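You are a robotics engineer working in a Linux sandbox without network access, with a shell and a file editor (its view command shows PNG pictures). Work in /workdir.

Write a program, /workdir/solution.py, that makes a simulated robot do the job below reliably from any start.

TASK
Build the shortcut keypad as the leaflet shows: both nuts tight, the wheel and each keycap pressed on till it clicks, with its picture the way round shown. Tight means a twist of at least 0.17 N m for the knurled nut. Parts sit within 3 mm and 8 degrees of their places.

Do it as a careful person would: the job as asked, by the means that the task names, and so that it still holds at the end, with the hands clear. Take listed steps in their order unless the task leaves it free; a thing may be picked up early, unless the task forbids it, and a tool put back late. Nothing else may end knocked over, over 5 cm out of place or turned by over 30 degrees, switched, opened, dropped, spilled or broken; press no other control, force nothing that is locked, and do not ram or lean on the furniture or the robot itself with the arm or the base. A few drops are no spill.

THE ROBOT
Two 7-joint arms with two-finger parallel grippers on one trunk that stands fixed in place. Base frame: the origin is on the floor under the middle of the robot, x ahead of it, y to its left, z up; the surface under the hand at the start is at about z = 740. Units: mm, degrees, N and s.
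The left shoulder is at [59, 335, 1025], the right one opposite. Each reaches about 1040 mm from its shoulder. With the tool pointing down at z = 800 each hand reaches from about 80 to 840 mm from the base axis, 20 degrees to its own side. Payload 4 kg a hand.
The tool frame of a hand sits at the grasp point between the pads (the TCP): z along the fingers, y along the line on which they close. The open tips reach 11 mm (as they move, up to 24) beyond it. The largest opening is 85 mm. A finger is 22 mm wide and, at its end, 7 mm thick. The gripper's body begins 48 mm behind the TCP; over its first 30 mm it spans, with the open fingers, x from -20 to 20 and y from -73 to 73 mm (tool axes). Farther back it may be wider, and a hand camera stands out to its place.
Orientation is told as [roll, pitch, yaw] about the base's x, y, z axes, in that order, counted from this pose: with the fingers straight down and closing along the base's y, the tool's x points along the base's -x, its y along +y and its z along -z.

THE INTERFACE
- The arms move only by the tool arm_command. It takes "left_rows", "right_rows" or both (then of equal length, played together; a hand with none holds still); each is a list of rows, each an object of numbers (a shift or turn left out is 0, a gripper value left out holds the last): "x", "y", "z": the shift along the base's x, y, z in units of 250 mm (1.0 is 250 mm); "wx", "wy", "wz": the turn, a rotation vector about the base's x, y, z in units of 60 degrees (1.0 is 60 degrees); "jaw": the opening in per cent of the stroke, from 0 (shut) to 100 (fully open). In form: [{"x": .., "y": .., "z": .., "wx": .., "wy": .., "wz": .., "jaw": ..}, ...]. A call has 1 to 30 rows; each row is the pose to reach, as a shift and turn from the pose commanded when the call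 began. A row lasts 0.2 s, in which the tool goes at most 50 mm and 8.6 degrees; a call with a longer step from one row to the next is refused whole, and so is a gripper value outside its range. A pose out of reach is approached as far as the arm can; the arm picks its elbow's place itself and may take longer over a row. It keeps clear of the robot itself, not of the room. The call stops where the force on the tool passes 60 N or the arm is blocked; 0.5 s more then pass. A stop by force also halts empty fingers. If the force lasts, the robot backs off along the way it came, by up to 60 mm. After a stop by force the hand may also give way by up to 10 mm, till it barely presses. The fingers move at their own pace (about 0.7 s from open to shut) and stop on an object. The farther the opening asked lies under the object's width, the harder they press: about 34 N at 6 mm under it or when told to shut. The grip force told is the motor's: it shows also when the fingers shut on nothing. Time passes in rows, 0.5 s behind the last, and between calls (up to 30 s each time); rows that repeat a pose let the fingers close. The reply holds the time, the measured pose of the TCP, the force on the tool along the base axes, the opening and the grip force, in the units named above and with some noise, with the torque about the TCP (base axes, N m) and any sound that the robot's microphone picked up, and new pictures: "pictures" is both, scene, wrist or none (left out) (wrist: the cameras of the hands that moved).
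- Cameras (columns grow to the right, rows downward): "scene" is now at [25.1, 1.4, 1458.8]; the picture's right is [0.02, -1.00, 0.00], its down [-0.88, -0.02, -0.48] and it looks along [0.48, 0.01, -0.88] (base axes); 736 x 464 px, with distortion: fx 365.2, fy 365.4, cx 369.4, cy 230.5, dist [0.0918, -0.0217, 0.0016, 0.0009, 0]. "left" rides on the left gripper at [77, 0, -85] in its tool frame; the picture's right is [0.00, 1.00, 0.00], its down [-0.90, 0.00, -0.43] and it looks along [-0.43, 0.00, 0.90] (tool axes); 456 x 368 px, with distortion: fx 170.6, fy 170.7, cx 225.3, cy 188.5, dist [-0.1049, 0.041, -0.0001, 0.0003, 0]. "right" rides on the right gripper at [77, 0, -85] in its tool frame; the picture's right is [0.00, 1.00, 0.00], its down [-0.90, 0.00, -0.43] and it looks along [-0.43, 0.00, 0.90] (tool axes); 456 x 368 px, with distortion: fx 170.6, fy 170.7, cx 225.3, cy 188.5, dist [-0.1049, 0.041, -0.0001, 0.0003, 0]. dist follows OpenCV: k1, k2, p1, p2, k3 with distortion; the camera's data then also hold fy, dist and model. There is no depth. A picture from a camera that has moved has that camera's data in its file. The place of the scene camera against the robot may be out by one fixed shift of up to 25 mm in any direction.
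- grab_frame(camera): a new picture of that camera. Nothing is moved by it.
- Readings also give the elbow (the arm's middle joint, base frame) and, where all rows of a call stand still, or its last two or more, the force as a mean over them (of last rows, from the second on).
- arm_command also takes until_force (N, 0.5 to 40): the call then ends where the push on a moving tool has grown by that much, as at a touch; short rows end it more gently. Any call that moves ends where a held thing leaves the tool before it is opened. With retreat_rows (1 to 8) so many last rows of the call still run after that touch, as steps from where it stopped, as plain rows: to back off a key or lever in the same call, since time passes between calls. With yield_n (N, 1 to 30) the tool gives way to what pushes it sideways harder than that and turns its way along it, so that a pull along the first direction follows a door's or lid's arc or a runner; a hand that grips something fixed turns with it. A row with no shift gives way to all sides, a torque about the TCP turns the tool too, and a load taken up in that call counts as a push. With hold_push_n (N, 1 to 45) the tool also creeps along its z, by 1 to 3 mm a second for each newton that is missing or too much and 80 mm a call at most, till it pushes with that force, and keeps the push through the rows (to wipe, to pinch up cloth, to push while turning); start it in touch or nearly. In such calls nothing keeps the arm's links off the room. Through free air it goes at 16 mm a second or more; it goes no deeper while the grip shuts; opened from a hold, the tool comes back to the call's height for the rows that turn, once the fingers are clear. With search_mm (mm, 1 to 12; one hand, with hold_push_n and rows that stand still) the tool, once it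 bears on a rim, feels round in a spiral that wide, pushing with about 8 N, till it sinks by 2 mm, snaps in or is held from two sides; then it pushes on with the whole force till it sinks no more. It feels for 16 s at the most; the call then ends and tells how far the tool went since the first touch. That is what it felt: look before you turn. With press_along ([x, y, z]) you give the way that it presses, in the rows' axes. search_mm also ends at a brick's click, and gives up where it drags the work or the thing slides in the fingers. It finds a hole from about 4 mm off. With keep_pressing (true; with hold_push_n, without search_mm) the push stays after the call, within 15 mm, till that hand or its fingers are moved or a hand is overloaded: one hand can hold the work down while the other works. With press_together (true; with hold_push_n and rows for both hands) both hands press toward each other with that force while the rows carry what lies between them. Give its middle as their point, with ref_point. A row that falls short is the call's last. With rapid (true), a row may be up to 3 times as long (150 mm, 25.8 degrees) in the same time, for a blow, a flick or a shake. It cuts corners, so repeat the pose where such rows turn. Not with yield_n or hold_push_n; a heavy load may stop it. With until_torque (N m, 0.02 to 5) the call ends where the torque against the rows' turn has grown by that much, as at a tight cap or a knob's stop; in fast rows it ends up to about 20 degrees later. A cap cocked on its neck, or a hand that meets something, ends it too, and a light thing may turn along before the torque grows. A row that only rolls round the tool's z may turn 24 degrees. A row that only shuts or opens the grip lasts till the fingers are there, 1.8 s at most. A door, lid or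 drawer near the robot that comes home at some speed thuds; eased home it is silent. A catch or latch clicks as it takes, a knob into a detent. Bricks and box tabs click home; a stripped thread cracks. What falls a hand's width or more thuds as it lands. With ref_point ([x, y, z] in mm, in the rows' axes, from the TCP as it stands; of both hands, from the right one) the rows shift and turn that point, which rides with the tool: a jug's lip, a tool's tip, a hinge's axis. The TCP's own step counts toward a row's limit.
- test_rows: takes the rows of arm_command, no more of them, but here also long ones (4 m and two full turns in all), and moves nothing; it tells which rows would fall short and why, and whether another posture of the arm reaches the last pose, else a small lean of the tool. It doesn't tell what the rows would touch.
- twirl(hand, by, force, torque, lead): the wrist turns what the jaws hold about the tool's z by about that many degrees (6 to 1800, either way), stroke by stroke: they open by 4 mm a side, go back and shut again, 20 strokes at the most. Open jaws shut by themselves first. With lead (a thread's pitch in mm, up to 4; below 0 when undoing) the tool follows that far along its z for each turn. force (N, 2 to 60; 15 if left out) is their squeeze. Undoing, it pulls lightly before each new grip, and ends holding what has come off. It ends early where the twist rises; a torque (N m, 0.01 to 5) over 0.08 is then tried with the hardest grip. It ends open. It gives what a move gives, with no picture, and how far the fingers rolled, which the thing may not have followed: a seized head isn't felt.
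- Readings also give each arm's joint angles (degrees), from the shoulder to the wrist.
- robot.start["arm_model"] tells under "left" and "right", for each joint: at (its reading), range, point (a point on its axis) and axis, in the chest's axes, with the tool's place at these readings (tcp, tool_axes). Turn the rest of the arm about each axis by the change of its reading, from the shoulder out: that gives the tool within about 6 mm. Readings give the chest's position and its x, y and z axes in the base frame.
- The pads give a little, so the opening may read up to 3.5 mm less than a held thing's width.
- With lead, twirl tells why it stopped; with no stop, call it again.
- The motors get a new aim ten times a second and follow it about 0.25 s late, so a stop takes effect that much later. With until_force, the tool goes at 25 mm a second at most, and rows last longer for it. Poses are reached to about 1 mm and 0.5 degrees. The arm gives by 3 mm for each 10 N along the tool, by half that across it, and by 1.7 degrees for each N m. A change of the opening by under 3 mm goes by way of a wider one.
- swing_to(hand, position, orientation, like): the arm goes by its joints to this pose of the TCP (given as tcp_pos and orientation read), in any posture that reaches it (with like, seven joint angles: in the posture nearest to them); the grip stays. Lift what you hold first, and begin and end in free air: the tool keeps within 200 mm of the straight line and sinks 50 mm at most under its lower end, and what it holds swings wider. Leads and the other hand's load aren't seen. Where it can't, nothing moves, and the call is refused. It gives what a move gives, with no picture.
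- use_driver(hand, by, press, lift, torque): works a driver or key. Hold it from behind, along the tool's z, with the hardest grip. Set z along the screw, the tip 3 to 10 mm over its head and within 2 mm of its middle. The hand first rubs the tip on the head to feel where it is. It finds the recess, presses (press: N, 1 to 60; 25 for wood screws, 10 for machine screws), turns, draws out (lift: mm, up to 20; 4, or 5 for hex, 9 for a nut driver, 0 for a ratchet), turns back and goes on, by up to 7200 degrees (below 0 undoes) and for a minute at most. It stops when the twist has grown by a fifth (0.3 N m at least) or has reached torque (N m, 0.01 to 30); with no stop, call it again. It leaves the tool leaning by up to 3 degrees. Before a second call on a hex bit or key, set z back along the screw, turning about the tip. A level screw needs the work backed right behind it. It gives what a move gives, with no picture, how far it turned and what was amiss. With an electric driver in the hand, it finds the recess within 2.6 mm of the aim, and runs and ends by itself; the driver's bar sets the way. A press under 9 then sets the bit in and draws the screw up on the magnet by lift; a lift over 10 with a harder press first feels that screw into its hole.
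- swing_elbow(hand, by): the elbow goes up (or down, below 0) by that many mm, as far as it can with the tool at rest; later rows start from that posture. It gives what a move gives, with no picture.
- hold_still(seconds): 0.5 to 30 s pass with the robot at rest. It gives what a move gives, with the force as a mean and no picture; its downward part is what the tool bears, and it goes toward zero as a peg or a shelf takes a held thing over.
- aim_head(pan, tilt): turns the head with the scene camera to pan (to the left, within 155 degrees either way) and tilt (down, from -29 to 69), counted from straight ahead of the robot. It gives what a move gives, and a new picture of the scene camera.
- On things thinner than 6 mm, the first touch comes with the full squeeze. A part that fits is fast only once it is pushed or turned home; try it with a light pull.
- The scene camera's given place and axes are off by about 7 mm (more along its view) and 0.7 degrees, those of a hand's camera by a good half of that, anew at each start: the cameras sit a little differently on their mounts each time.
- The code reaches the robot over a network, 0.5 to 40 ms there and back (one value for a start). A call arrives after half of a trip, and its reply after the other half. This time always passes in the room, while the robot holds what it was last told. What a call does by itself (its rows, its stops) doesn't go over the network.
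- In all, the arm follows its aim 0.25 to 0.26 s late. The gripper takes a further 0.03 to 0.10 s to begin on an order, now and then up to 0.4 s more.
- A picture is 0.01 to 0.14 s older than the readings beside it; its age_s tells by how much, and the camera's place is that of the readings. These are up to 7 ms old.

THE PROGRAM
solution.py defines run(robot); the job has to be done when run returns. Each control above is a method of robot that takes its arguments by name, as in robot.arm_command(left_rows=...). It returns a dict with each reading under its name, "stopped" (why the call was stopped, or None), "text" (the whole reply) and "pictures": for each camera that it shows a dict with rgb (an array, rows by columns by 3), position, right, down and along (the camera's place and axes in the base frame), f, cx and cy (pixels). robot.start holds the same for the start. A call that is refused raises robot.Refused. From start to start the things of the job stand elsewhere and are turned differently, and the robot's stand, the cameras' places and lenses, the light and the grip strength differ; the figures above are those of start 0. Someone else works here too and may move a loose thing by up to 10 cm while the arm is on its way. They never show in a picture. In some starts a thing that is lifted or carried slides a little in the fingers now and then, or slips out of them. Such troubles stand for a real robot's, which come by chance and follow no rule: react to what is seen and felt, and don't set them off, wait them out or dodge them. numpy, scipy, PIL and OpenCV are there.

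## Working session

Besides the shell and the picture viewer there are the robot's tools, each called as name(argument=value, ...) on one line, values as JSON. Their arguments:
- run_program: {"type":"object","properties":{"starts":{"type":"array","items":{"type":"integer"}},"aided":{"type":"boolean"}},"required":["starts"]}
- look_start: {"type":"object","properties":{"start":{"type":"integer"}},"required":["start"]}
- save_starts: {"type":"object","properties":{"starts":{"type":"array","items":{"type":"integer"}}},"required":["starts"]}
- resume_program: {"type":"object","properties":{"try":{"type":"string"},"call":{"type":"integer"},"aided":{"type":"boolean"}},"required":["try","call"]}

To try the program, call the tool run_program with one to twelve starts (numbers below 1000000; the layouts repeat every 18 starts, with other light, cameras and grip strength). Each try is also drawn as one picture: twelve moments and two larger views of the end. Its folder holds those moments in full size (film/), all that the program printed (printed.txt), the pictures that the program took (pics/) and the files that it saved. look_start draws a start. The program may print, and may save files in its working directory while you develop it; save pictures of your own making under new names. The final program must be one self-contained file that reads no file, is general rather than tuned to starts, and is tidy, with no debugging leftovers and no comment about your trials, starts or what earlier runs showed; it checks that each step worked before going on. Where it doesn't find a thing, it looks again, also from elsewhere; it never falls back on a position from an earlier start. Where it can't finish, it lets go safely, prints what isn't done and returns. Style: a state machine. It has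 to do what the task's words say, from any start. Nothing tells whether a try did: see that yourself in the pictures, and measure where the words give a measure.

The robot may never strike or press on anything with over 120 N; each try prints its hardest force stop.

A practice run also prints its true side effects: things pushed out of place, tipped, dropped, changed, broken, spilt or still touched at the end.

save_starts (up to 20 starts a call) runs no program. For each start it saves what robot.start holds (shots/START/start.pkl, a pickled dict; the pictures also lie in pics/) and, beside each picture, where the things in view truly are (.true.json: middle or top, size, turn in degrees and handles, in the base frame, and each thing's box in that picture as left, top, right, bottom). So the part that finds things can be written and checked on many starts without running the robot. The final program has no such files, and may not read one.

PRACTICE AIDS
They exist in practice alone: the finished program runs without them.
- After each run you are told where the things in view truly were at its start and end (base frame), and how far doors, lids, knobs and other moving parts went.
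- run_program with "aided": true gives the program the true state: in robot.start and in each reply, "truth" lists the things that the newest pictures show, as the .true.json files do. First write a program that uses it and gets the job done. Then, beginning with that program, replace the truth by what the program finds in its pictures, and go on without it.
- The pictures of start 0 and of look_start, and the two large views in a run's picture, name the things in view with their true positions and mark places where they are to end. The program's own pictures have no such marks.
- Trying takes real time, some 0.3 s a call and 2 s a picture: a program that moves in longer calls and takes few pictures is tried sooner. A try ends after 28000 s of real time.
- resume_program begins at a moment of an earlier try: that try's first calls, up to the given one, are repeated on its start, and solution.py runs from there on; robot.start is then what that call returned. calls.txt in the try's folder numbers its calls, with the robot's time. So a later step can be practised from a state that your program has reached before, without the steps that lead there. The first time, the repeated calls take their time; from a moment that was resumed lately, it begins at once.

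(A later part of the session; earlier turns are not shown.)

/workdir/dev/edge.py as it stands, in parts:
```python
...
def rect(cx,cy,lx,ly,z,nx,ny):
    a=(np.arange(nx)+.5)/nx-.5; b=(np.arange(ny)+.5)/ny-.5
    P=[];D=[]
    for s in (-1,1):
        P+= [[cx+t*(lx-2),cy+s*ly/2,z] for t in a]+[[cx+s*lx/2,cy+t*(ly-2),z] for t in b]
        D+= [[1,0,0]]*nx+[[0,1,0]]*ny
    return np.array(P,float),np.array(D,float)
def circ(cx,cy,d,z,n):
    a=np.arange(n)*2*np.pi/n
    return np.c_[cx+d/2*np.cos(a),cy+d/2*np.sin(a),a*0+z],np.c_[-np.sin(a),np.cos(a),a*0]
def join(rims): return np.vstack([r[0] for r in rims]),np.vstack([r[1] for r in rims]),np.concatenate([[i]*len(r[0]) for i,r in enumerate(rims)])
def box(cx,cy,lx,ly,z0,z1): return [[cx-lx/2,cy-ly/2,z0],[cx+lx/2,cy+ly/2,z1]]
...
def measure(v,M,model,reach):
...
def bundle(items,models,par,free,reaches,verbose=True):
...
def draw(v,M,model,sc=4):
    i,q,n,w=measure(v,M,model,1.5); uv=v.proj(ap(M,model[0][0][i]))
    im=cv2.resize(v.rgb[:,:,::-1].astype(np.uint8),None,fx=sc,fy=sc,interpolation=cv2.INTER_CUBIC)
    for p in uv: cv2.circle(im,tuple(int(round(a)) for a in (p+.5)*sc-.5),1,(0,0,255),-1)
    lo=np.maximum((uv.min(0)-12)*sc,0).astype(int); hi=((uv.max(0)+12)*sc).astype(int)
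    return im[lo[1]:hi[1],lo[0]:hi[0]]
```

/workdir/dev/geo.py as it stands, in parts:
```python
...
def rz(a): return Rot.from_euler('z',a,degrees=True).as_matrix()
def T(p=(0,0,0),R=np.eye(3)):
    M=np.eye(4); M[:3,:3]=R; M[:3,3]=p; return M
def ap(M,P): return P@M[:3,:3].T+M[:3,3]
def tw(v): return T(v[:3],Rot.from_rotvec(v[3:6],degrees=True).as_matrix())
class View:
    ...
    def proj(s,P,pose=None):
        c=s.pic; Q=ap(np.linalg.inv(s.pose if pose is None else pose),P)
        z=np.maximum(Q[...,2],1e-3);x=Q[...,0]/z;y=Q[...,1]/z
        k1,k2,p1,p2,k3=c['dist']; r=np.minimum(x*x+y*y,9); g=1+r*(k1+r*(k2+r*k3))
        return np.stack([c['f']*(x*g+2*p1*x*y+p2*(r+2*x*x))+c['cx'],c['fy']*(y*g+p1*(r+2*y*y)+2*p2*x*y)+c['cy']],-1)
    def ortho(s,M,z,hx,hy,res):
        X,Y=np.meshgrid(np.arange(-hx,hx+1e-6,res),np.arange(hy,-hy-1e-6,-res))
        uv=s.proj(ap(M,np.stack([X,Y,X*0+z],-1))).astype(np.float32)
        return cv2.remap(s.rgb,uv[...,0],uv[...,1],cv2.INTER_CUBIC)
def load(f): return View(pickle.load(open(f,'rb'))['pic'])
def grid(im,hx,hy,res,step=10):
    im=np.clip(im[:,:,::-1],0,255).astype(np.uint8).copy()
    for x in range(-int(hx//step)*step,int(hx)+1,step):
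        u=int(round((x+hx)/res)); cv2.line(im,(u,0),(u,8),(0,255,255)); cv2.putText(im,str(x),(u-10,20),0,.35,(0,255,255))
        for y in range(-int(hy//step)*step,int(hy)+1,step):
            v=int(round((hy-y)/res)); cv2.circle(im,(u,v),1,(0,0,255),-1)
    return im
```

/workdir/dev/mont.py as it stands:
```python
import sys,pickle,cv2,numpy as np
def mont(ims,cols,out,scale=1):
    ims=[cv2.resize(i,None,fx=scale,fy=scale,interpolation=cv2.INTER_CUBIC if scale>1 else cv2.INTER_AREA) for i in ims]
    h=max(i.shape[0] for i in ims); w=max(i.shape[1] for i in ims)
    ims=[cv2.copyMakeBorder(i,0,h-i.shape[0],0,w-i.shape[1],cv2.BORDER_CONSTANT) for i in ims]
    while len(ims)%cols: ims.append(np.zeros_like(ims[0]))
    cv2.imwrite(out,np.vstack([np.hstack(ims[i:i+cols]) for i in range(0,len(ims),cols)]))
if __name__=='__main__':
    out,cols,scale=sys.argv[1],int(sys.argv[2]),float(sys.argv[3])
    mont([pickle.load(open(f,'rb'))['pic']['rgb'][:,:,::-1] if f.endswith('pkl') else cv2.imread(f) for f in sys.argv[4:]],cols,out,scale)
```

View /workdir/tmp/a.png

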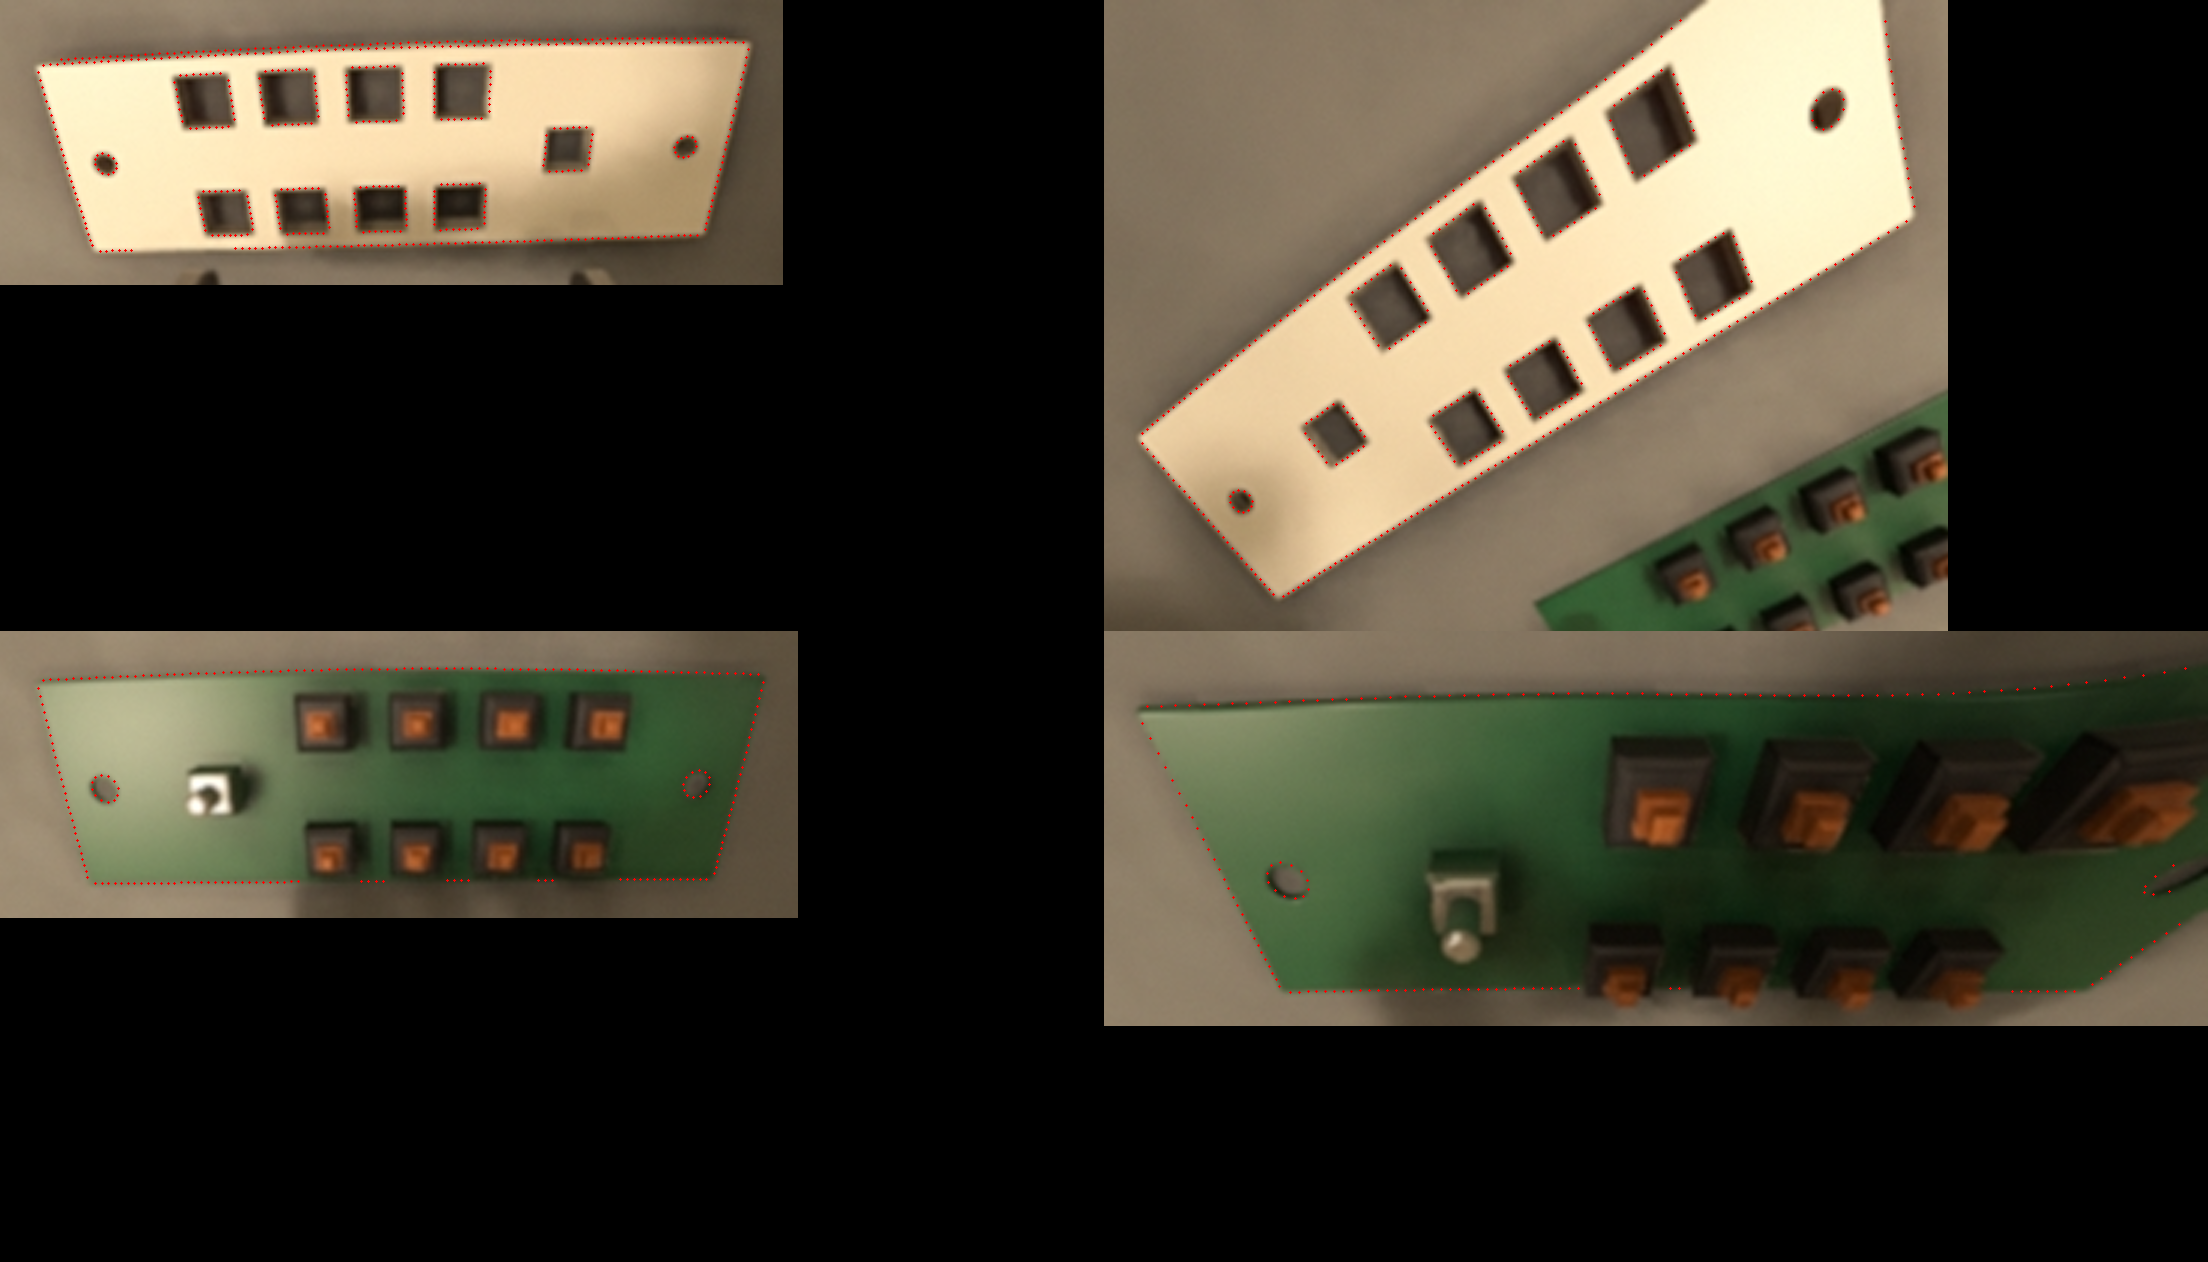

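```bash
cd /workdir/dev && sed -i "s/+c\['cx'\],/+c['cx']-.5,/; s/+c\['cy'\]\]/+c['cy']-.5]/" geo.py && cat > t2.py <<'EOF'
from edge import *
from mont import mont
import glob,warnings; warnings.simplefilter('ignore')
np.set_printoptions(precision=2,suppress=True,linewidth=200)
d='../runs/005_start0/';d0='../runs/004_start0/'
for f in sorted(glob.glob(d+'board[0-5].pkl')+glob.glob(d+'case[0167].pkl')+glob.glob(d+'case1?.pkl')):
    q=pickle.load(open(f,'rb')); print(f[-10:],q['R'].T@(q['pic']['position']-q['p']))
def plate(p):
    r=[rect(0,0,190.3,58.3,8,90,28),rect(0,0,190,58,0,90,28),rect(49,0,12.8,12.8,8,6,6)]+[circ(s*83,0,6.4,8,12) for s in(-1,1)]
    r+=[rect(-50+i*23,s*17,14.7,14.7,8,7,7) for i in range(4) for s in(-1,1)]
    return join(r),[box(0,0,190,58,0,8)]
def board(p):
    r=[rect(0,0,190,58,p['bt'],90,28),rect(0,0,190,58,0,90,28)]+[circ(s*83,0,p['bhd'],p['bt'],12) for s in(-1,1)]
    K=[(-50+i*23,s*17) for i in range(4) for s in(-1,1)]
    r+=[rect(*k,p['sw'],p['sw'],p['bt'],6,6) for k in K]+[rect(*k,p['sw'],p['sw'],p['sh'],6,6) for k in K]+[rect(*k,p['ow'],p['ow'],p['oh'],3,3) for k in K]
    r+=[circ(49,0,p['shd'],p['shh'],12),rect(49,0,p['enw'],p['enw'],p['enh'],5,5)]
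    b=[box(*k,p['sw'],p['sw'],1,p['sh']) for k in K]+[box(*k,5,5,1,17) for k in K]+[box(*k,10,10,1,p['oh']-.3) for k in K]+[box(0,0,190,58,0,p['bt']),box(49,0,6,6,1,p['shh'])]
    return join(r),b
def case(p):
    h=p['ch'];f=p['cf']
    r=[rect(0,0,p['cL'],p['cW'],h,90,28),rect(0,0,p['cL'],p['cW'],0,90,28),rect(0,0,p['iL'],p['iW'],h,60,25),rect(0,0,p['iL'],p['iW'],f,60,25),rect(p['fx'],0,p['fL'],p['fW'],p['fh'],25,12),rect(p['fx'],0,p['gL'],p['gW'],p['fh'],25,12)]+[circ(s*83,0,p['sd'],p['st'],12) for s in(-1,1)]
    b=[box(0,0,p['cL'],p['cW'],0,f)]
    for s in(-1,1): b+=[box(0,s*(p['cW']+p['iW'])/4,p['cL'],(p['cW']-p['iW'])/2,0,h),box(s*(p['cL']+p['iL'])/4,0,(p['cL']-p['iL'])/2,p['cW'],0,h),box(s*83,0,8,8,0,p['st'])]
    return join(r),b
def nut(p): return join([circ(0,0,p['nd'],p['nh'],40),circ(0,0,p['ni'],p['nh'],16)]),[box(0,0,1,1,0,1)]
def wheel(p): return join([circ(0,0,p['wd'],p['wh'],40)]),[box(0,0,1,1,0,1)]
def bat(p): return join([rect(0,0,p['aL'],p['aW'],p['ah'],25,11),rect(0,0,p['aL'],p['aW'],0,25,11)]),[box(0,0,p['aL'],p['aW'],0,p['ah'])]
par=pickle.load(open('par.pkl','rb')); par['leftK']*=0
par.update(right=np.array([0,0,-1,0,0,0.]),platez=0,case=np.array([500,-83,-4.]),ch=18,cf=3,cL=190,cW=58,iL=132,iW=52,fL=57,fW=29,gL=52,gW=24,fh=5,fx=0,sd=5,st=42,sw=14,sh=8,ow=7.5,oh=12,shd=6,shh=22,enw=11,enh=8,
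 nd=23,nh=16,ni=6,wd=21,wh=17,aL=50,aW=22,ah=12,nut=np.array([474,60,0.]),wheel=np.array([369,81,0.]),bat=np.array([496,166,110.]))
models=dict(plate=plate,board=board,case=case,rplate=plate,rboard=board,nut=nut,wheel=wheel,bat=bat)
Ls=[load(f) for f in glob.glob(d+'board*.pkl')+glob.glob(d+'plate*.pkl')+glob.glob(d0+'plate*.pkl')+glob.glob(d0+'b[ao]*.pkl')]
Rs=[load(f) for f in glob.glob(d+'case*.pkl')+glob.glob(d0+'bl*.pkl')+glob.glob(d0+'case*.pkl')+glob.glob(d0+'leaf[59].pkl')+glob.glob(d0+'[wn]*.pkl')]
def items(V,h,o,n):
    out=[]
    for v in V:
        v.pose=v.told@tw(par[h])
        if np.linalg.norm(v.pose[:2,3]-par[o][:2])<170 and len(measure(v,T([*par[o][:2],740],rz(par[o][2])),models[o](par),2)[0])>=n: out.append((v,h,o))
    return out
bundle(items(Ls,'left','plate',200),models,par,['left','plate','platez'],[2,1.5,1.5])
par['boardz']=par['platez']
ib=items(Ls,'left','board',200)
pose=bundle(ib,models,par,'board bt bhd sw sh ow oh shd shh enw enh'.split(),[2,2,1.5,1.5])
ims=[draw(ib[k][0],pose('board'),board(par),3) for k in (0,3)]
par['batz']=par['platez']; ib=items(Ls,'left','bat',50);bundle(ib,models,par,'bat aL aW ah'.split(),[3,2,1.5,1.5])
par['rplate']=par['plate'].copy(); par['rboard']=par['board'].copy()
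it=items(Rs,'right','rplate',150)+items(Rs,'right','rboard',150)
bundle(it,models,par,['right','rplate','rboard'],[6,4,3,2,1.5,1.5])
ic=items(Rs,'right','case',150)
bundle(ic,models,par,['case','ch'],[4,3,2])
pose=bundle(ic,models,par,'case ch cf cL cW iL iW fL fW gL gW fh fx sd st'.split(),[2,1.5,1.5,1.5])
ims+=[draw(ic[k][0],pose('case'),case(par),3) for k in (0,3)]
bundle(items(Rs,'right','nut',56),models,par,'nut nd nh ni'.split(),[2,1.5,1.5,1.5])
bundle(items(Rs,'right','wheel',40),models,par,'wheel wd wh'.split(),[2,1.5,1.5,1.5])
pickle.dump(par,open('par2.pkl','wb'))
mont(ims,2,'../tmp/a.png')
# keycap tops
import json
tr={t['name'].split()[0]:t for t in json.load(open('../shots/0/pics/000_scene.true.json'))['things'] if 'keycap' in t['name']}
Rs=[load(f) for f in glob.glob(d+'case*.pkl')+glob.glob(d0+'*.pkl') if not any(k in f for k in('plate','board','batt'))]
for v in Rs: v.pose=v.told@tw(par['right'])
for v in Ls: v.pose=v.told@tw(par['left'])
ims=[]
for n,t in tr.items():
    M=T([*t['centre'][:2],740],rz(t['yaw']))
    def area(v):
        uv=v.proj(ap(M,np.array([[-9,-9,12],[9,-9,12],[9,9,12],[-9,9,12.]])))
        return cv2.contourArea(uv.astype(np.float32))*((uv>0).all()and(uv<[455,260]).all())
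    for v in sorted(Rs+Ls,key=area)[::-1][:3]: ims.append(grid(v.ortho(M,12,14,14,.1),14,14,.1,5))
mont(ims,6,'../tmp/b.png')
EOF
time python3 t2.py
```

```text
board0.pkl [ 77.35  -0.65 -85.07]
board1.pkl [ 77.76  -0.06 -84.94]
board2.pkl [ 77.11   1.21 -85.4 ]
board3.pkl [ 76.5    0.8  -85.03]
board4.pkl [ 75.97  -0.1  -85.03]
board5.pkl [ 76.22  -0.65 -85.13]
/case0.pkl [ 76.96   0.53 -83.9 ]
/case1.pkl [ 76.52   0.5  -83.4 ]
case10.pkl [ 77.19   0.1  -84.14]
case11.pkl [ 76.64  -0.19 -83.96]
/case6.pkl [ 76.25   0.13 -84.38]
/case7.pkl [ 77.24   0.58 -84.07]
mad [0.09 0.18 0.29 0.12 0.09 0.14 0.16 0.16 0.14 0.14 0.13 0.11 0.13] [538, 222, 220, 229, 431, 558, 221, 483, 580, 453, 455, 598, 516]
{'left': [0.29, 2.12, -6.03, 0.07, -0.01, -0.23], 'plate': [668.47, 202.11, 91.86], 'platez': 0.74}
mad [0.21 0.15 0.13 0.17 0.13 0.16 0.19 0.13 0.25 0.14 0.15 0.17 0.21 0.22 0.13 0.2  0.15 0.12 0.09 0.19] [549, 595, 731, 596, 601, 623, 333, 731, 635, 599, 535, 379, 400, 329, 739, 549, 559, 528, 702, 245]
{'board': [565.68, 135.87, -89.27], 'bt': 1.76, 'bhd': 7.28, 'sw': 13.57, 'sh': 9.45, 'ow': 7.02, 'oh': 13.59, 'shd': 3.87, 'shh': 22.13, 'enw': 10.16, 'enh': 11.5}
mad [0.18 0.16 0.04 0.18 0.13 0.29 0.16 0.21 0.09 0.07 0.05 0.33] [86, 89, 108, 108, 97, 106, 103, 66, 97, 108, 97, 108]
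{'bat': [495.41, 164.91, 109.86], 'aL': 49.68, 'aW': 21.58, 'ah': 11.22}
mad [0.17 0.15 0.14 0.12 0.18 0.09 0.14] [362, 515, 540, 619, 288, 290, 518]
{'right': [-3.25, -0.28, -1.19, 0.3, 0.11, -0.65], 'rplate': [668.43, 203.32, 92.05], 'rboard': [565.95, 136.87, -89.05]}
mad [0.2  0.19 0.26 0.22 0.34 0.25 0.24 0.24 0.36 0.53 0.42 0.36 0.85 0.2  0.17 0.3 ] [743, 712, 740, 740, 686, 685, 740, 740, 478, 563, 694, 181, 323, 709, 645, 425]
{'case': [499.49, -82.94, -3.49], 'ch': 18.72}
mad [0.12 0.1  0.14 0.16 0.19 0.15 0.13 0.15 0.15 0.18 0.13 0.55 0.38 0.12 0.18 0.18] [590, 561, 590, 589, 537, 538, 590, 590, 376, 409, 542, 163, 257, 560, 501, 324]
{'case': [499.25, -83.02, -3.48], 'ch': 19.16, 'cf': 7.35, 'cL': 188.63, 'cW': 57.25, 'iL': 131.53, 'iW': 51.94, 'fL': 57.0, 'fW': 29.0, 'gL': 52.0, 'gW': 24.0, 'fh': 5.0, 'fx': -0.0, 'sd': 3.94, 'st': 42.39}
mad [0.28 0.15 0.28 0.37 0.21 0.13 0.3  0.4 ] [56, 56, 56, 56, 56, 56, 56, 56]
{'nut': [473.3, 59.9, -2.07], 'nd': 22.83, 'nh': 16.22, 'ni': 6.14}
mad [0.47 0.52 0.16 0.14 0.24 0.24 0.29 0.22] [40, 40, 40, 40, 40, 40, 40, 40]
{'wheel': [369.06, 81.05, 12.5], 'wd': 22.29, 'wh': 15.97}
real	0m8.954s
user	0m14.090s
sys	0m0.333s
```

View /workdir/tmp/b.png

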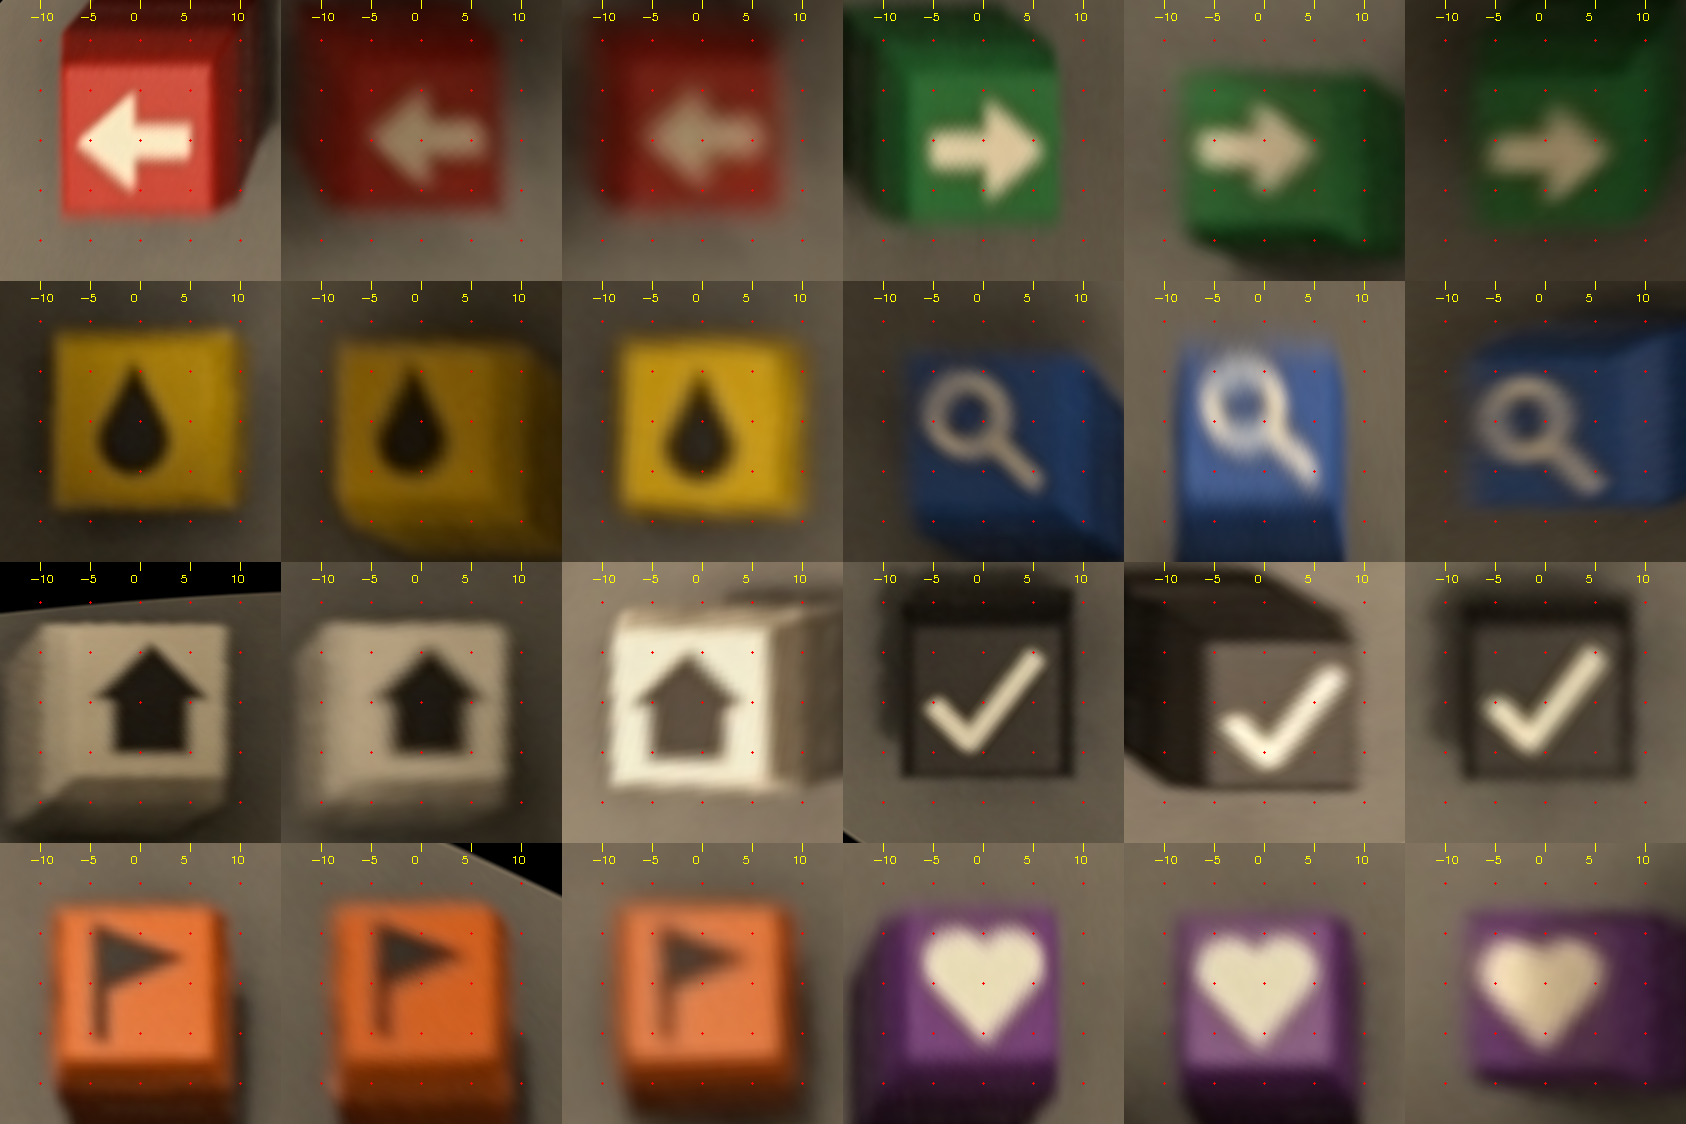

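```bash
cd /workdir/dev && python3 - <<'EOF'
s=open('geo.py').read()
s=s.replace("def load(f): return View(pickle.load(open(f,'rb'))['pic'])","""import os
MOUNT=T([77,0,-85],Rot.from_euler('xyz',[-25.45,0,90],degrees=True).as_matrix())
def load(f):
    q=pickle.load(open(f,'rb')); v=View(q['pic']); m=os.environ.get('MODE','1')
    if m=='1': v.told=T(q['p'],q['R'])@MOUNT
    if m=='2': v.told=T(q['p'],v.told[:3,:3]@MOUNT[:3,:3].T)@MOUNT
    v.pose=v.told
    return v""")
open('geo.py','w').write(s)
s=open('t2.py').read()
s=s.replace("ch=18,cf=3","ch=19.5,cf=6").replace("fh=5","fh=8").replace("    q=pickle.load(open(f,'rb')); print(f[-10:],q['R'].T@(q['pic']['position']-q['p']))","    pass")
open('t2.py','w').write(s)
EOF
MODE=2 python3 t2.py; MODE=1 python3 t2.py
```

```text
mad [0.25 0.18 0.25 0.2  0.11 0.13 0.16 0.1  0.13 0.14 0.15 0.12 0.11] [537, 222, 229, 229, 431, 559, 226, 483, 583, 453, 454, 598, 517]
{'left': [0.37, 1.87, -5.53, 0.01, -0.01, -0.23], 'plate': [668.93, 202.84, 91.84], 'platez': 0.21}
mad [0.25 0.22 0.11 0.22 0.12 0.16 0.21 0.13 0.2  0.2  0.14 0.17 0.18 0.19 0.17 0.26 0.15 0.11 0.08 0.17] [551, 595, 731, 597, 601, 622, 334, 731, 635, 600, 535, 379, 400, 329, 739, 548, 560, 526, 702, 247]
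{'board': [566.25, 136.62, -89.27], 'bt': 1.69, 'bhd': 7.26, 'sw': 13.6, 'sh': 9.42, 'ow': 7.09, 'oh': 13.56, 'shd': 3.98, 'shh': 21.97, 'enw': 10.15, 'enh': 11.45}
mad [0.3  0.14 0.14 0.1  0.11 0.18 0.15 0.19 0.14 0.05 0.09 0.19] [86, 90, 108, 108, 97, 106, 104, 66, 97, 108, 97, 108]
{'bat': [495.91, 165.7, 109.83], 'aL': 49.68, 'aW': 21.68, 'ah': 11.02}
mad [0.13 0.09 0.14 0.07 0.13 0.11 0.15] [362, 516, 539, 620, 281, 282, 514]
{'right': [-2.6, -0.95, -0.58, 0.24, -0.16, -0.45], 'rplate': [668.88, 202.8, 91.75], 'rboard': [566.26, 136.72, -89.37]}
mad [0.19 0.18 0.21 0.23 0.14 0.21 0.22 0.21 0.22 0.52 0.4  0.67 0.71 0.17 0.18 0.23] [743, 715, 747, 746, 686, 686, 746, 746, 484, 567, 703, 179, 324, 718, 649, 428]
{'case': [499.52, -83.49, -3.68], 'ch': 18.8}
mad [0.14 0.12 0.15 0.16 0.09 0.18 0.15 0.16 0.17 0.13 0.24 0.47 0.34 0.11 0.18 0.21] [743, 713, 746, 746, 686, 686, 746, 746, 481, 562, 698, 175, 322, 718, 650, 431]
{'case': [499.4, -83.55, -3.72], 'ch': 18.98, 'cf': 7.11, 'cL': 189.29, 'cW': 57.43, 'iL': 132.43, 'iW': 52.05, 'fL': 56.99, 'fW': 29.94, 'gL': 49.96, 'gW': 21.64, 'fh': 7.63, 'fx': -0.12, 'sd': 3.96, 'st': 42.76}
mad [0.22 0.08 0.11 0.21 0.17 0.14 0.16 0.12] [56, 56, 56, 56, 56, 56, 56, 56]
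{'nut': [473.4, 59.82, -1.58], 'nd': 22.8, 'nh': 15.79, 'ni': 6.12}
mad [0.66 0.17 0.18 0.33 0.17 0.23 0.26 0.37] [40, 40, 40, 40, 40, 40, 40, 40]
{'wheel': [369.0, 80.53, -1.22], 'wd': 20.93, 'wh': 16.15}
mad [0.17 0.2  0.21 0.22 0.1  0.13 0.16 0.12 0.11 0.15 0.13 0.12 0.11] [537, 222, 229, 229, 431, 559, 227, 483, 583, 453, 454, 598, 517]
{'left': [0.4, 1.72, -5.48, -0.05, -0.02, -0.25], 'plate': [668.97, 202.84, 91.84], 'platez': 0.17}
mad [0.26 0.24 0.11 0.21 0.14 0.16 0.19 0.14 0.19 0.21 0.16 0.15 0.21 0.19 0.17 0.27 0.14 0.1  0.08 0.16] [551, 595, 731, 597, 601, 622, 330, 731, 635, 601, 535, 379, 401, 331, 649, 548, 565, 527, 702, 253]
{'board': [566.27, 136.67, -89.31], 'bt': 1.67, 'bhd': 7.25, 'sw': 13.62, 'sh': 9.36, 'ow': 7.1, 'oh': 13.5, 'shd': 3.97, 'shh': 21.87, 'enw': 10.15, 'enh': 11.44}
mad [0.27 0.14 0.11 0.11 0.13 0.17 0.15 0.18 0.1  0.05 0.08 0.21] [86, 90, 108, 108, 97, 106, 104, 66, 97, 108, 97, 108]
{'bat': [495.96, 165.73, 109.81], 'aL': 49.71, 'aW': 21.66, 'ah': 11.03}
mad [0.12 0.1  0.15 0.07 0.12 0.11 0.15] [362, 516, 540, 620, 281, 282, 514]
{'right': [-2.63, -0.87, -0.46, 0.2, -0.14, -0.52], 'rplate': [669.08, 202.82, 91.78], 'rboard': [566.38, 136.65, -89.33]}
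mad [0.19 0.18 0.22 0.23 0.14 0.2  0.22 0.2  0.27 0.56 0.36 0.51 0.78 0.17 0.18 0.2 ] [743, 714, 746, 745, 686, 686, 745, 746, 484, 565, 702, 178, 324, 718, 646, 426]
{'case': [499.73, -83.41, -3.64], 'ch': 18.78}
mad [0.13 0.11 0.16 0.16 0.08 0.18 0.14 0.16 0.16 0.12 0.17 0.46 0.46 0.12 0.18 0.24] [743, 713, 747, 745, 685, 686, 745, 747, 480, 562, 697, 174, 322, 718, 648, 429]
{'case': [499.58, -83.46, -3.66], 'ch': 19.0, 'cf': 7.16, 'cL': 189.28, 'cW': 57.42, 'iL': 132.32, 'iW': 52.06, 'fL': 57.23, 'fW': 29.75, 'gL': 49.97, 'gW': 21.67, 'fh': 7.59, 'fx': -0.08, 'sd': 3.92, 'st': 42.68}
mad [0.25 0.1  0.13 0.22 0.18 0.14 0.16 0.13] [56, 56, 56, 56, 56, 56, 56, 56]
{'nut': [473.53, 59.72, -1.22], 'nd': 22.79, 'nh': 15.87, 'ni': 6.09}
mad [0.78 0.15 0.17 0.27 0.19 0.23 0.27 0.48] [40, 40, 40, 40, 40, 40, 40, 40]
{'wheel': [369.26, 80.5, -3.96], 'wd': 20.99, 'wh': 16.05}
```

View /workdir/tmp/a.png

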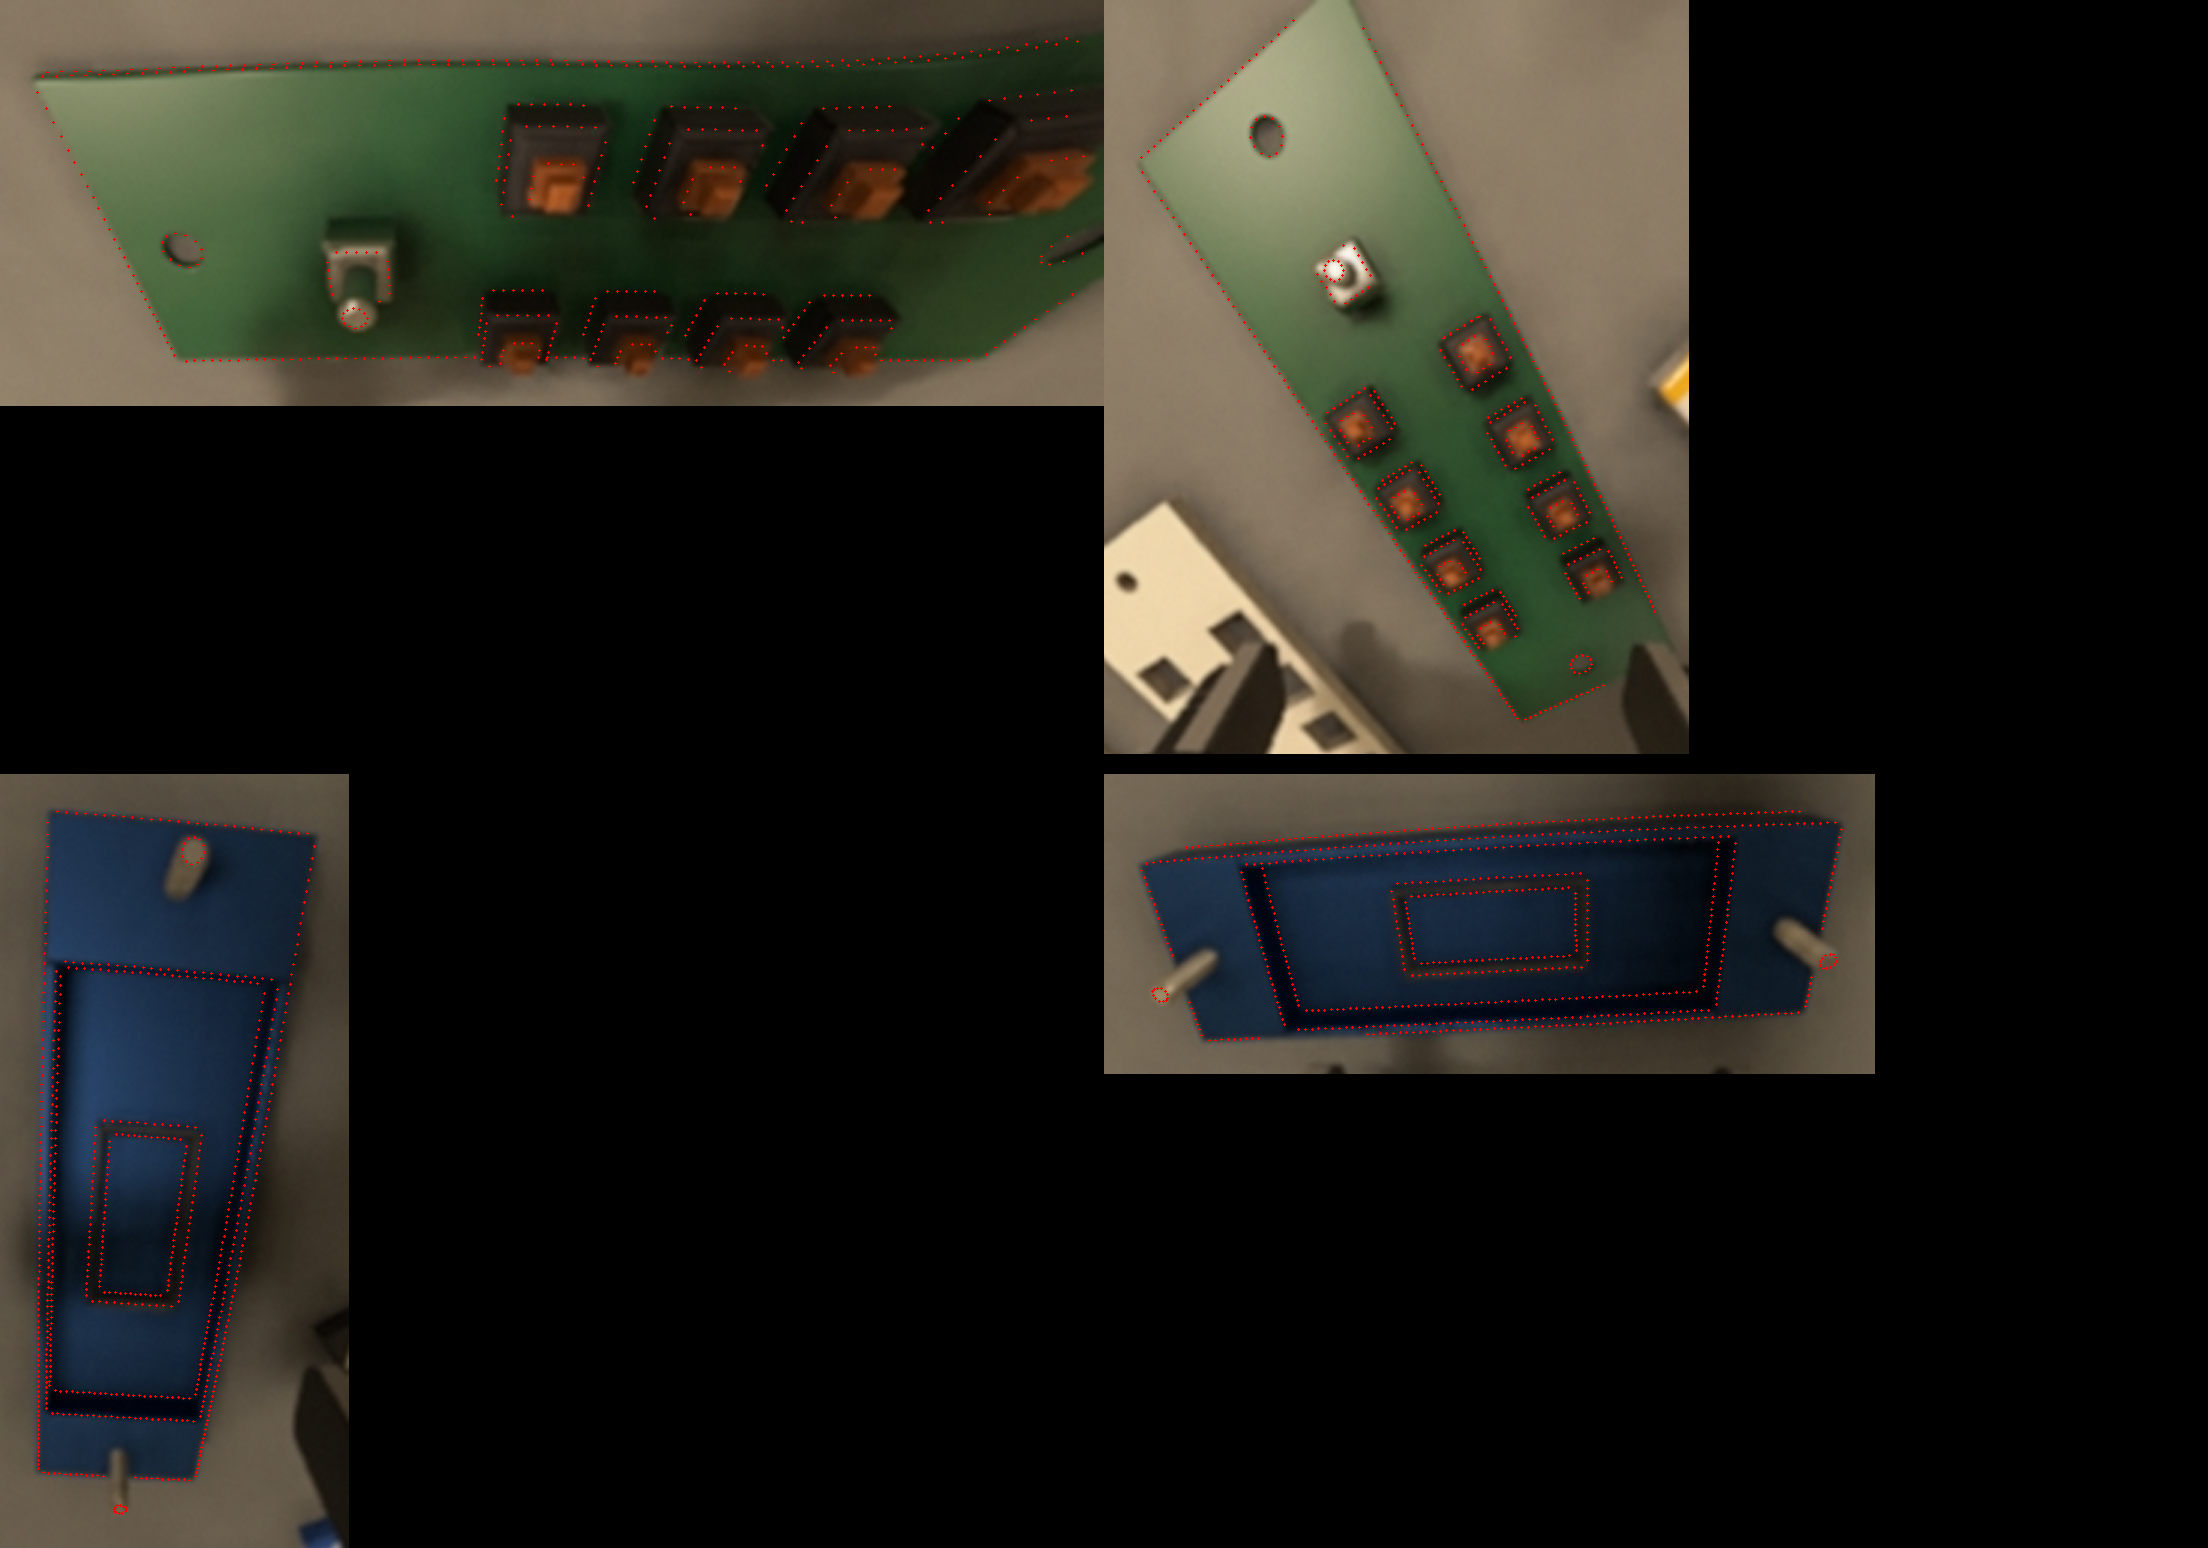

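```bash
cd /workdir/dev && cat > icon.py <<'EOF'
from geo import *
from scipy.optimize import least_squares
from scipy.ndimage import gaussian_filter, map_coordinates
G=np.arange(-9,9.01,.2); GX,GY=np.meshgrid(G,G,indexing='ij'); Q=np.stack([GX,GY],-1)
def poly(*pts):
    p=np.array(pts,float); e=np.roll(p,-1,0)-p; n=np.c_[e[:,1],-e[:,0]]/np.linalg.norm(e,axis=1)[:,None]
    n*=np.sign(((p-p.mean(0))*n).sum(1))[:,None]
    return ((Q[:,:,None]-p)*n).sum(-1).max(-1)
def disc(x,y,r): return np.hypot(GX-x,GY-y)-r
def bar(x0,y0,x1,y1,w):
    a,b=np.array([x0,y0]),np.array([x1,y1]); n=np.array([y0-y1,x1-x0]);n=n/np.linalg.norm(n)*w/2
    return poly(a+n,b+n,b-n,a-n)
IC=dict(
 red=(lambda a,b,c,d,e:[bar(a,0,-c-1,0,b),poly((-c,d),(-e,0),(-c,-d))],[5.2,3.5,.5,5,6]),
 green=(lambda a,b,c,d,e:[bar(-a,0,c+1,0,b),poly((c,d),(e,0),(c,-d))],[5.2,3.5,.5,5,6]),
 yellow=(lambda a,b,c,d:[disc(0,a,b),poly((-c,-.4),(c,-.4),(0,d))],[-1.8,3.5,3.1,5.8]),
 blue=(lambda a,b,c,d,e,f,g:[np.abs(disc(a,b,c))-d/2,bar(a+c*.7,b-c*.7,e,f,g)],[-1.6,1.7,3.6,1.5,5.5,-5.5,1.7]),
 white=(lambda a,b,c,d,e:[bar(0,a,0,1,b),poly((-c,d),(c,d),(0,e))],[-5.2,7.4,5.6,.3,5.6]),
 black=(lambda a,b,c,d,e,f,g,h,w:[bar(a,b,c,d,w),bar(e,f,g,h,w)],[-5.3,0,-1.2,-4.3,-1.8,-4.3,5.2,4.7,1.8]),
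 orange=(lambda a,b,c,w,d,e,f:[bar(a,b,a,c,w),poly((a,c),(d,e),(a,f))],[-3.7,-5.7,5.7,1.4,4.9,2.5,-.8]),
 purple=(lambda a,b,r,c,e:[disc(a,b,r),disc(-a,b,r),poly((-c,.6),(c,.6),(0,e)),disc(0,0,2)],[2.7,2.2,3.2,5.5,-6]))
def tmpl(n,p,blur): return gaussian_filter(np.clip(.5-np.min(IC[n][0](*p),0)/.2,0,1),blur/.2)
S=np.arange(-6.6,6.61,.4); SP=np.stack(np.meshgrid(S,S,indexing='ij'),-1).reshape(-1,2)
def resid(v,M,t,h=12):
    uv=v.proj(ap(M,np.c_[SP,np.full(len(SP),h)]))
    if not hasattr(v,'sp'):
        from scipy.ndimage import spline_filter
        v.sp=spline_filter(v.rgb.mean(2))
    g=map_coordinates(v.sp,uv.T[::-1],order=3,prefilter=False)
    m=t[12:-12:2,12:-12:2].ravel()
    A=np.c_[np.ones(len(m)),SP,m,m[:,None]*SP]; c=np.linalg.lstsq(A,g,rcond=None)[0]
    return (g-A@c)/g.std()
EOF
cat > t3.py <<'EOF'
from icon import *
import glob,json
from mont import mont
d='../runs/005_start0/';d0='../runs/004_start0/'
par=pickle.load(open('par2.pkl','rb'))
tr={t['name'].split()[0]:t for t in json.load(open('../shots/0/pics/000_scene.true.json'))['things'] if 'keycap' in t['name']}
Ls=[load(f) for f in glob.glob(d+'board*.pkl')+glob.glob(d+'plate*.pkl')+glob.glob(d0+'plate*.pkl')+glob.glob(d0+'b[ao]*.pkl')]
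Rs=[load(f) for f in glob.glob(d+'case*.pkl')+glob.glob(d0+'*.pkl') if not any(k in f for k in('plate','board','batt','case3','case4','case5'))]
for v in Rs: v.pose=v.told@tw(par['right'])
for v in Ls: v.pose=v.told@tw(par['left'])
ims=[]
for n,t in tr.items():
    M=T([*t['centre'][:2],740],rz(t['yaw']))
    def area(v):
        uv=v.proj(ap(M,np.array([[-9,-9,12],[9,-9,12],[9,9,12],[-9,9,12.]])))
        return cv2.contourArea(uv.astype(np.float32))*((uv>0).all()and(uv<[455,235]).all())
    V=[v for v in sorted(Rs+Ls,key=area)[::-1][:10] if area(v)>200]
    k=len(IC[n][1])
    def f(x,free):
        p=x[5:] if free else IC[n][1]
        return np.concatenate([resid(v,M@T([x[0],x[1],0],rz(x[2])),tmpl(n,p,x[4]*18/area(v)**.5),x[3]) for v in V]+[(x[5:]-IC[n][1])*1])
    x=least_squares(f,np.r_[0,0,0,12,1,IC[n][1]],args=(0,),max_nfev=15).x
    r=least_squares(f,x,args=(1,),max_nfev=15); x=r.x
    N=M@T([x[0],x[1],0],rz(x[2]))
    print(n,len(V),np.round(N[:2,3],2),round(t['yaw']+x[2],2),np.round(x,2).tolist(),r.fun.std().round(3))
    o=[v.ortho(N,x[3],12,12,.06) for v in V]
    gm=np.mean([np.hypot(*np.gradient(cv2.GaussianBlur(np.log(a.clip(0).mean(2)+10),(0,0),2))) for a in o],0)
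    for im in (np.mean(o,0),np.dstack([gm/gm.max()*400]*3)):
        im=grid(im,12,12,.06,5); cv2.rectangle(im,(75,75),(325,325),(255,255,0)); ims.append(im)
mont(ims,4,'../tmp/b.png')
from edge import *
def nut(p): return join([circ(0,0,22.8,16,40),circ(0,0,6.1,16,16)]),[box(0,0,1,1,0,1)]
par['nut']=np.array([508,-169,0.])
bundle([(v,'right','nut') for v in Rs if np.linalg.norm(v.pose[:2,3]-[508,-169])<130],dict(nut=nut),par,['nut'],[2,1.5,1.5])
EOF
time python3 t3.py
```

```text
red 4 [ 605.55 -236.18] 50.67 [-0.42, 0.23, -0.33, 12.87, 1.03, 5.5, 3.49, 0.08, 5.31, 6.03] 0.109
green 10 [359.03 -97.88] -152.25 [-0.08, -0.1, -0.25, 12.57, 1.1, 5.71, 3.66, 0.05, 5.37, 6.07] 0.146
yellow 10 [ 350.97 -209.24] -79.54 [0.23, -0.07, -0.54, 12.79, 0.93, -1.98, 3.33, 2.73, 5.67] 0.125
blue 10 [650.3    5.47] -148.79 [0.36, -0.77, 0.21, 12.74, 1.0, -1.68, 1.71, 3.35, 2.06, 5.45, -5.47, 2.17] 0.229
white 10 [423.47  63.39] 80.64 [0.46, -0.4, -0.36, 12.49, 0.94, -4.97, 7.15, 5.47, 0.25, 5.53] 0.124
black 10 [542.6   -9.13] -55.54 [-0.12, -0.4, -0.54, 12.57, 1.04, -5.13, 0.21, -1.08, -4.14, -1.68, -4.36, 5.54, 5.11, 2.14] 0.13
orange 8 [ 431.91 -239.32] 170.08 [0.03, 0.34, 1.08, 12.81, 0.91, -3.45, -5.61, 5.61, 0.93, 4.94, 2.3, -0.84] 0.189
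purple 5 [ 395.73 -298.  ] -162.75 [0.26, -0.08, 0.25, 12.85, 0.97, 2.8, 1.8, 3.25, 6.24, -6.38] 0.097
mad [0.21 0.19 0.33 0.17 0.31  nan 0.13  nan 0.23 0.17 0.17  nan 0.25] [56, 56, 56, 56, 56, 0, 56, 0, 47, 56, 56, 0, 56]
{'nut': [508.28, -169.11, 5.43]}
numpy/_core/fromnumeric.py:3860: RuntimeWarning: Mean of empty slice.
  return _methods._mean(a, axis=axis, dtype=dtype,
numpy/_core/_methods.py:144: RuntimeWarning: invalid value encountered in scalar divide
  ret = ret.dtype.type(ret / rcount)

real	0m43.122s
user	0m59.511s
sys	0m0.412s
```

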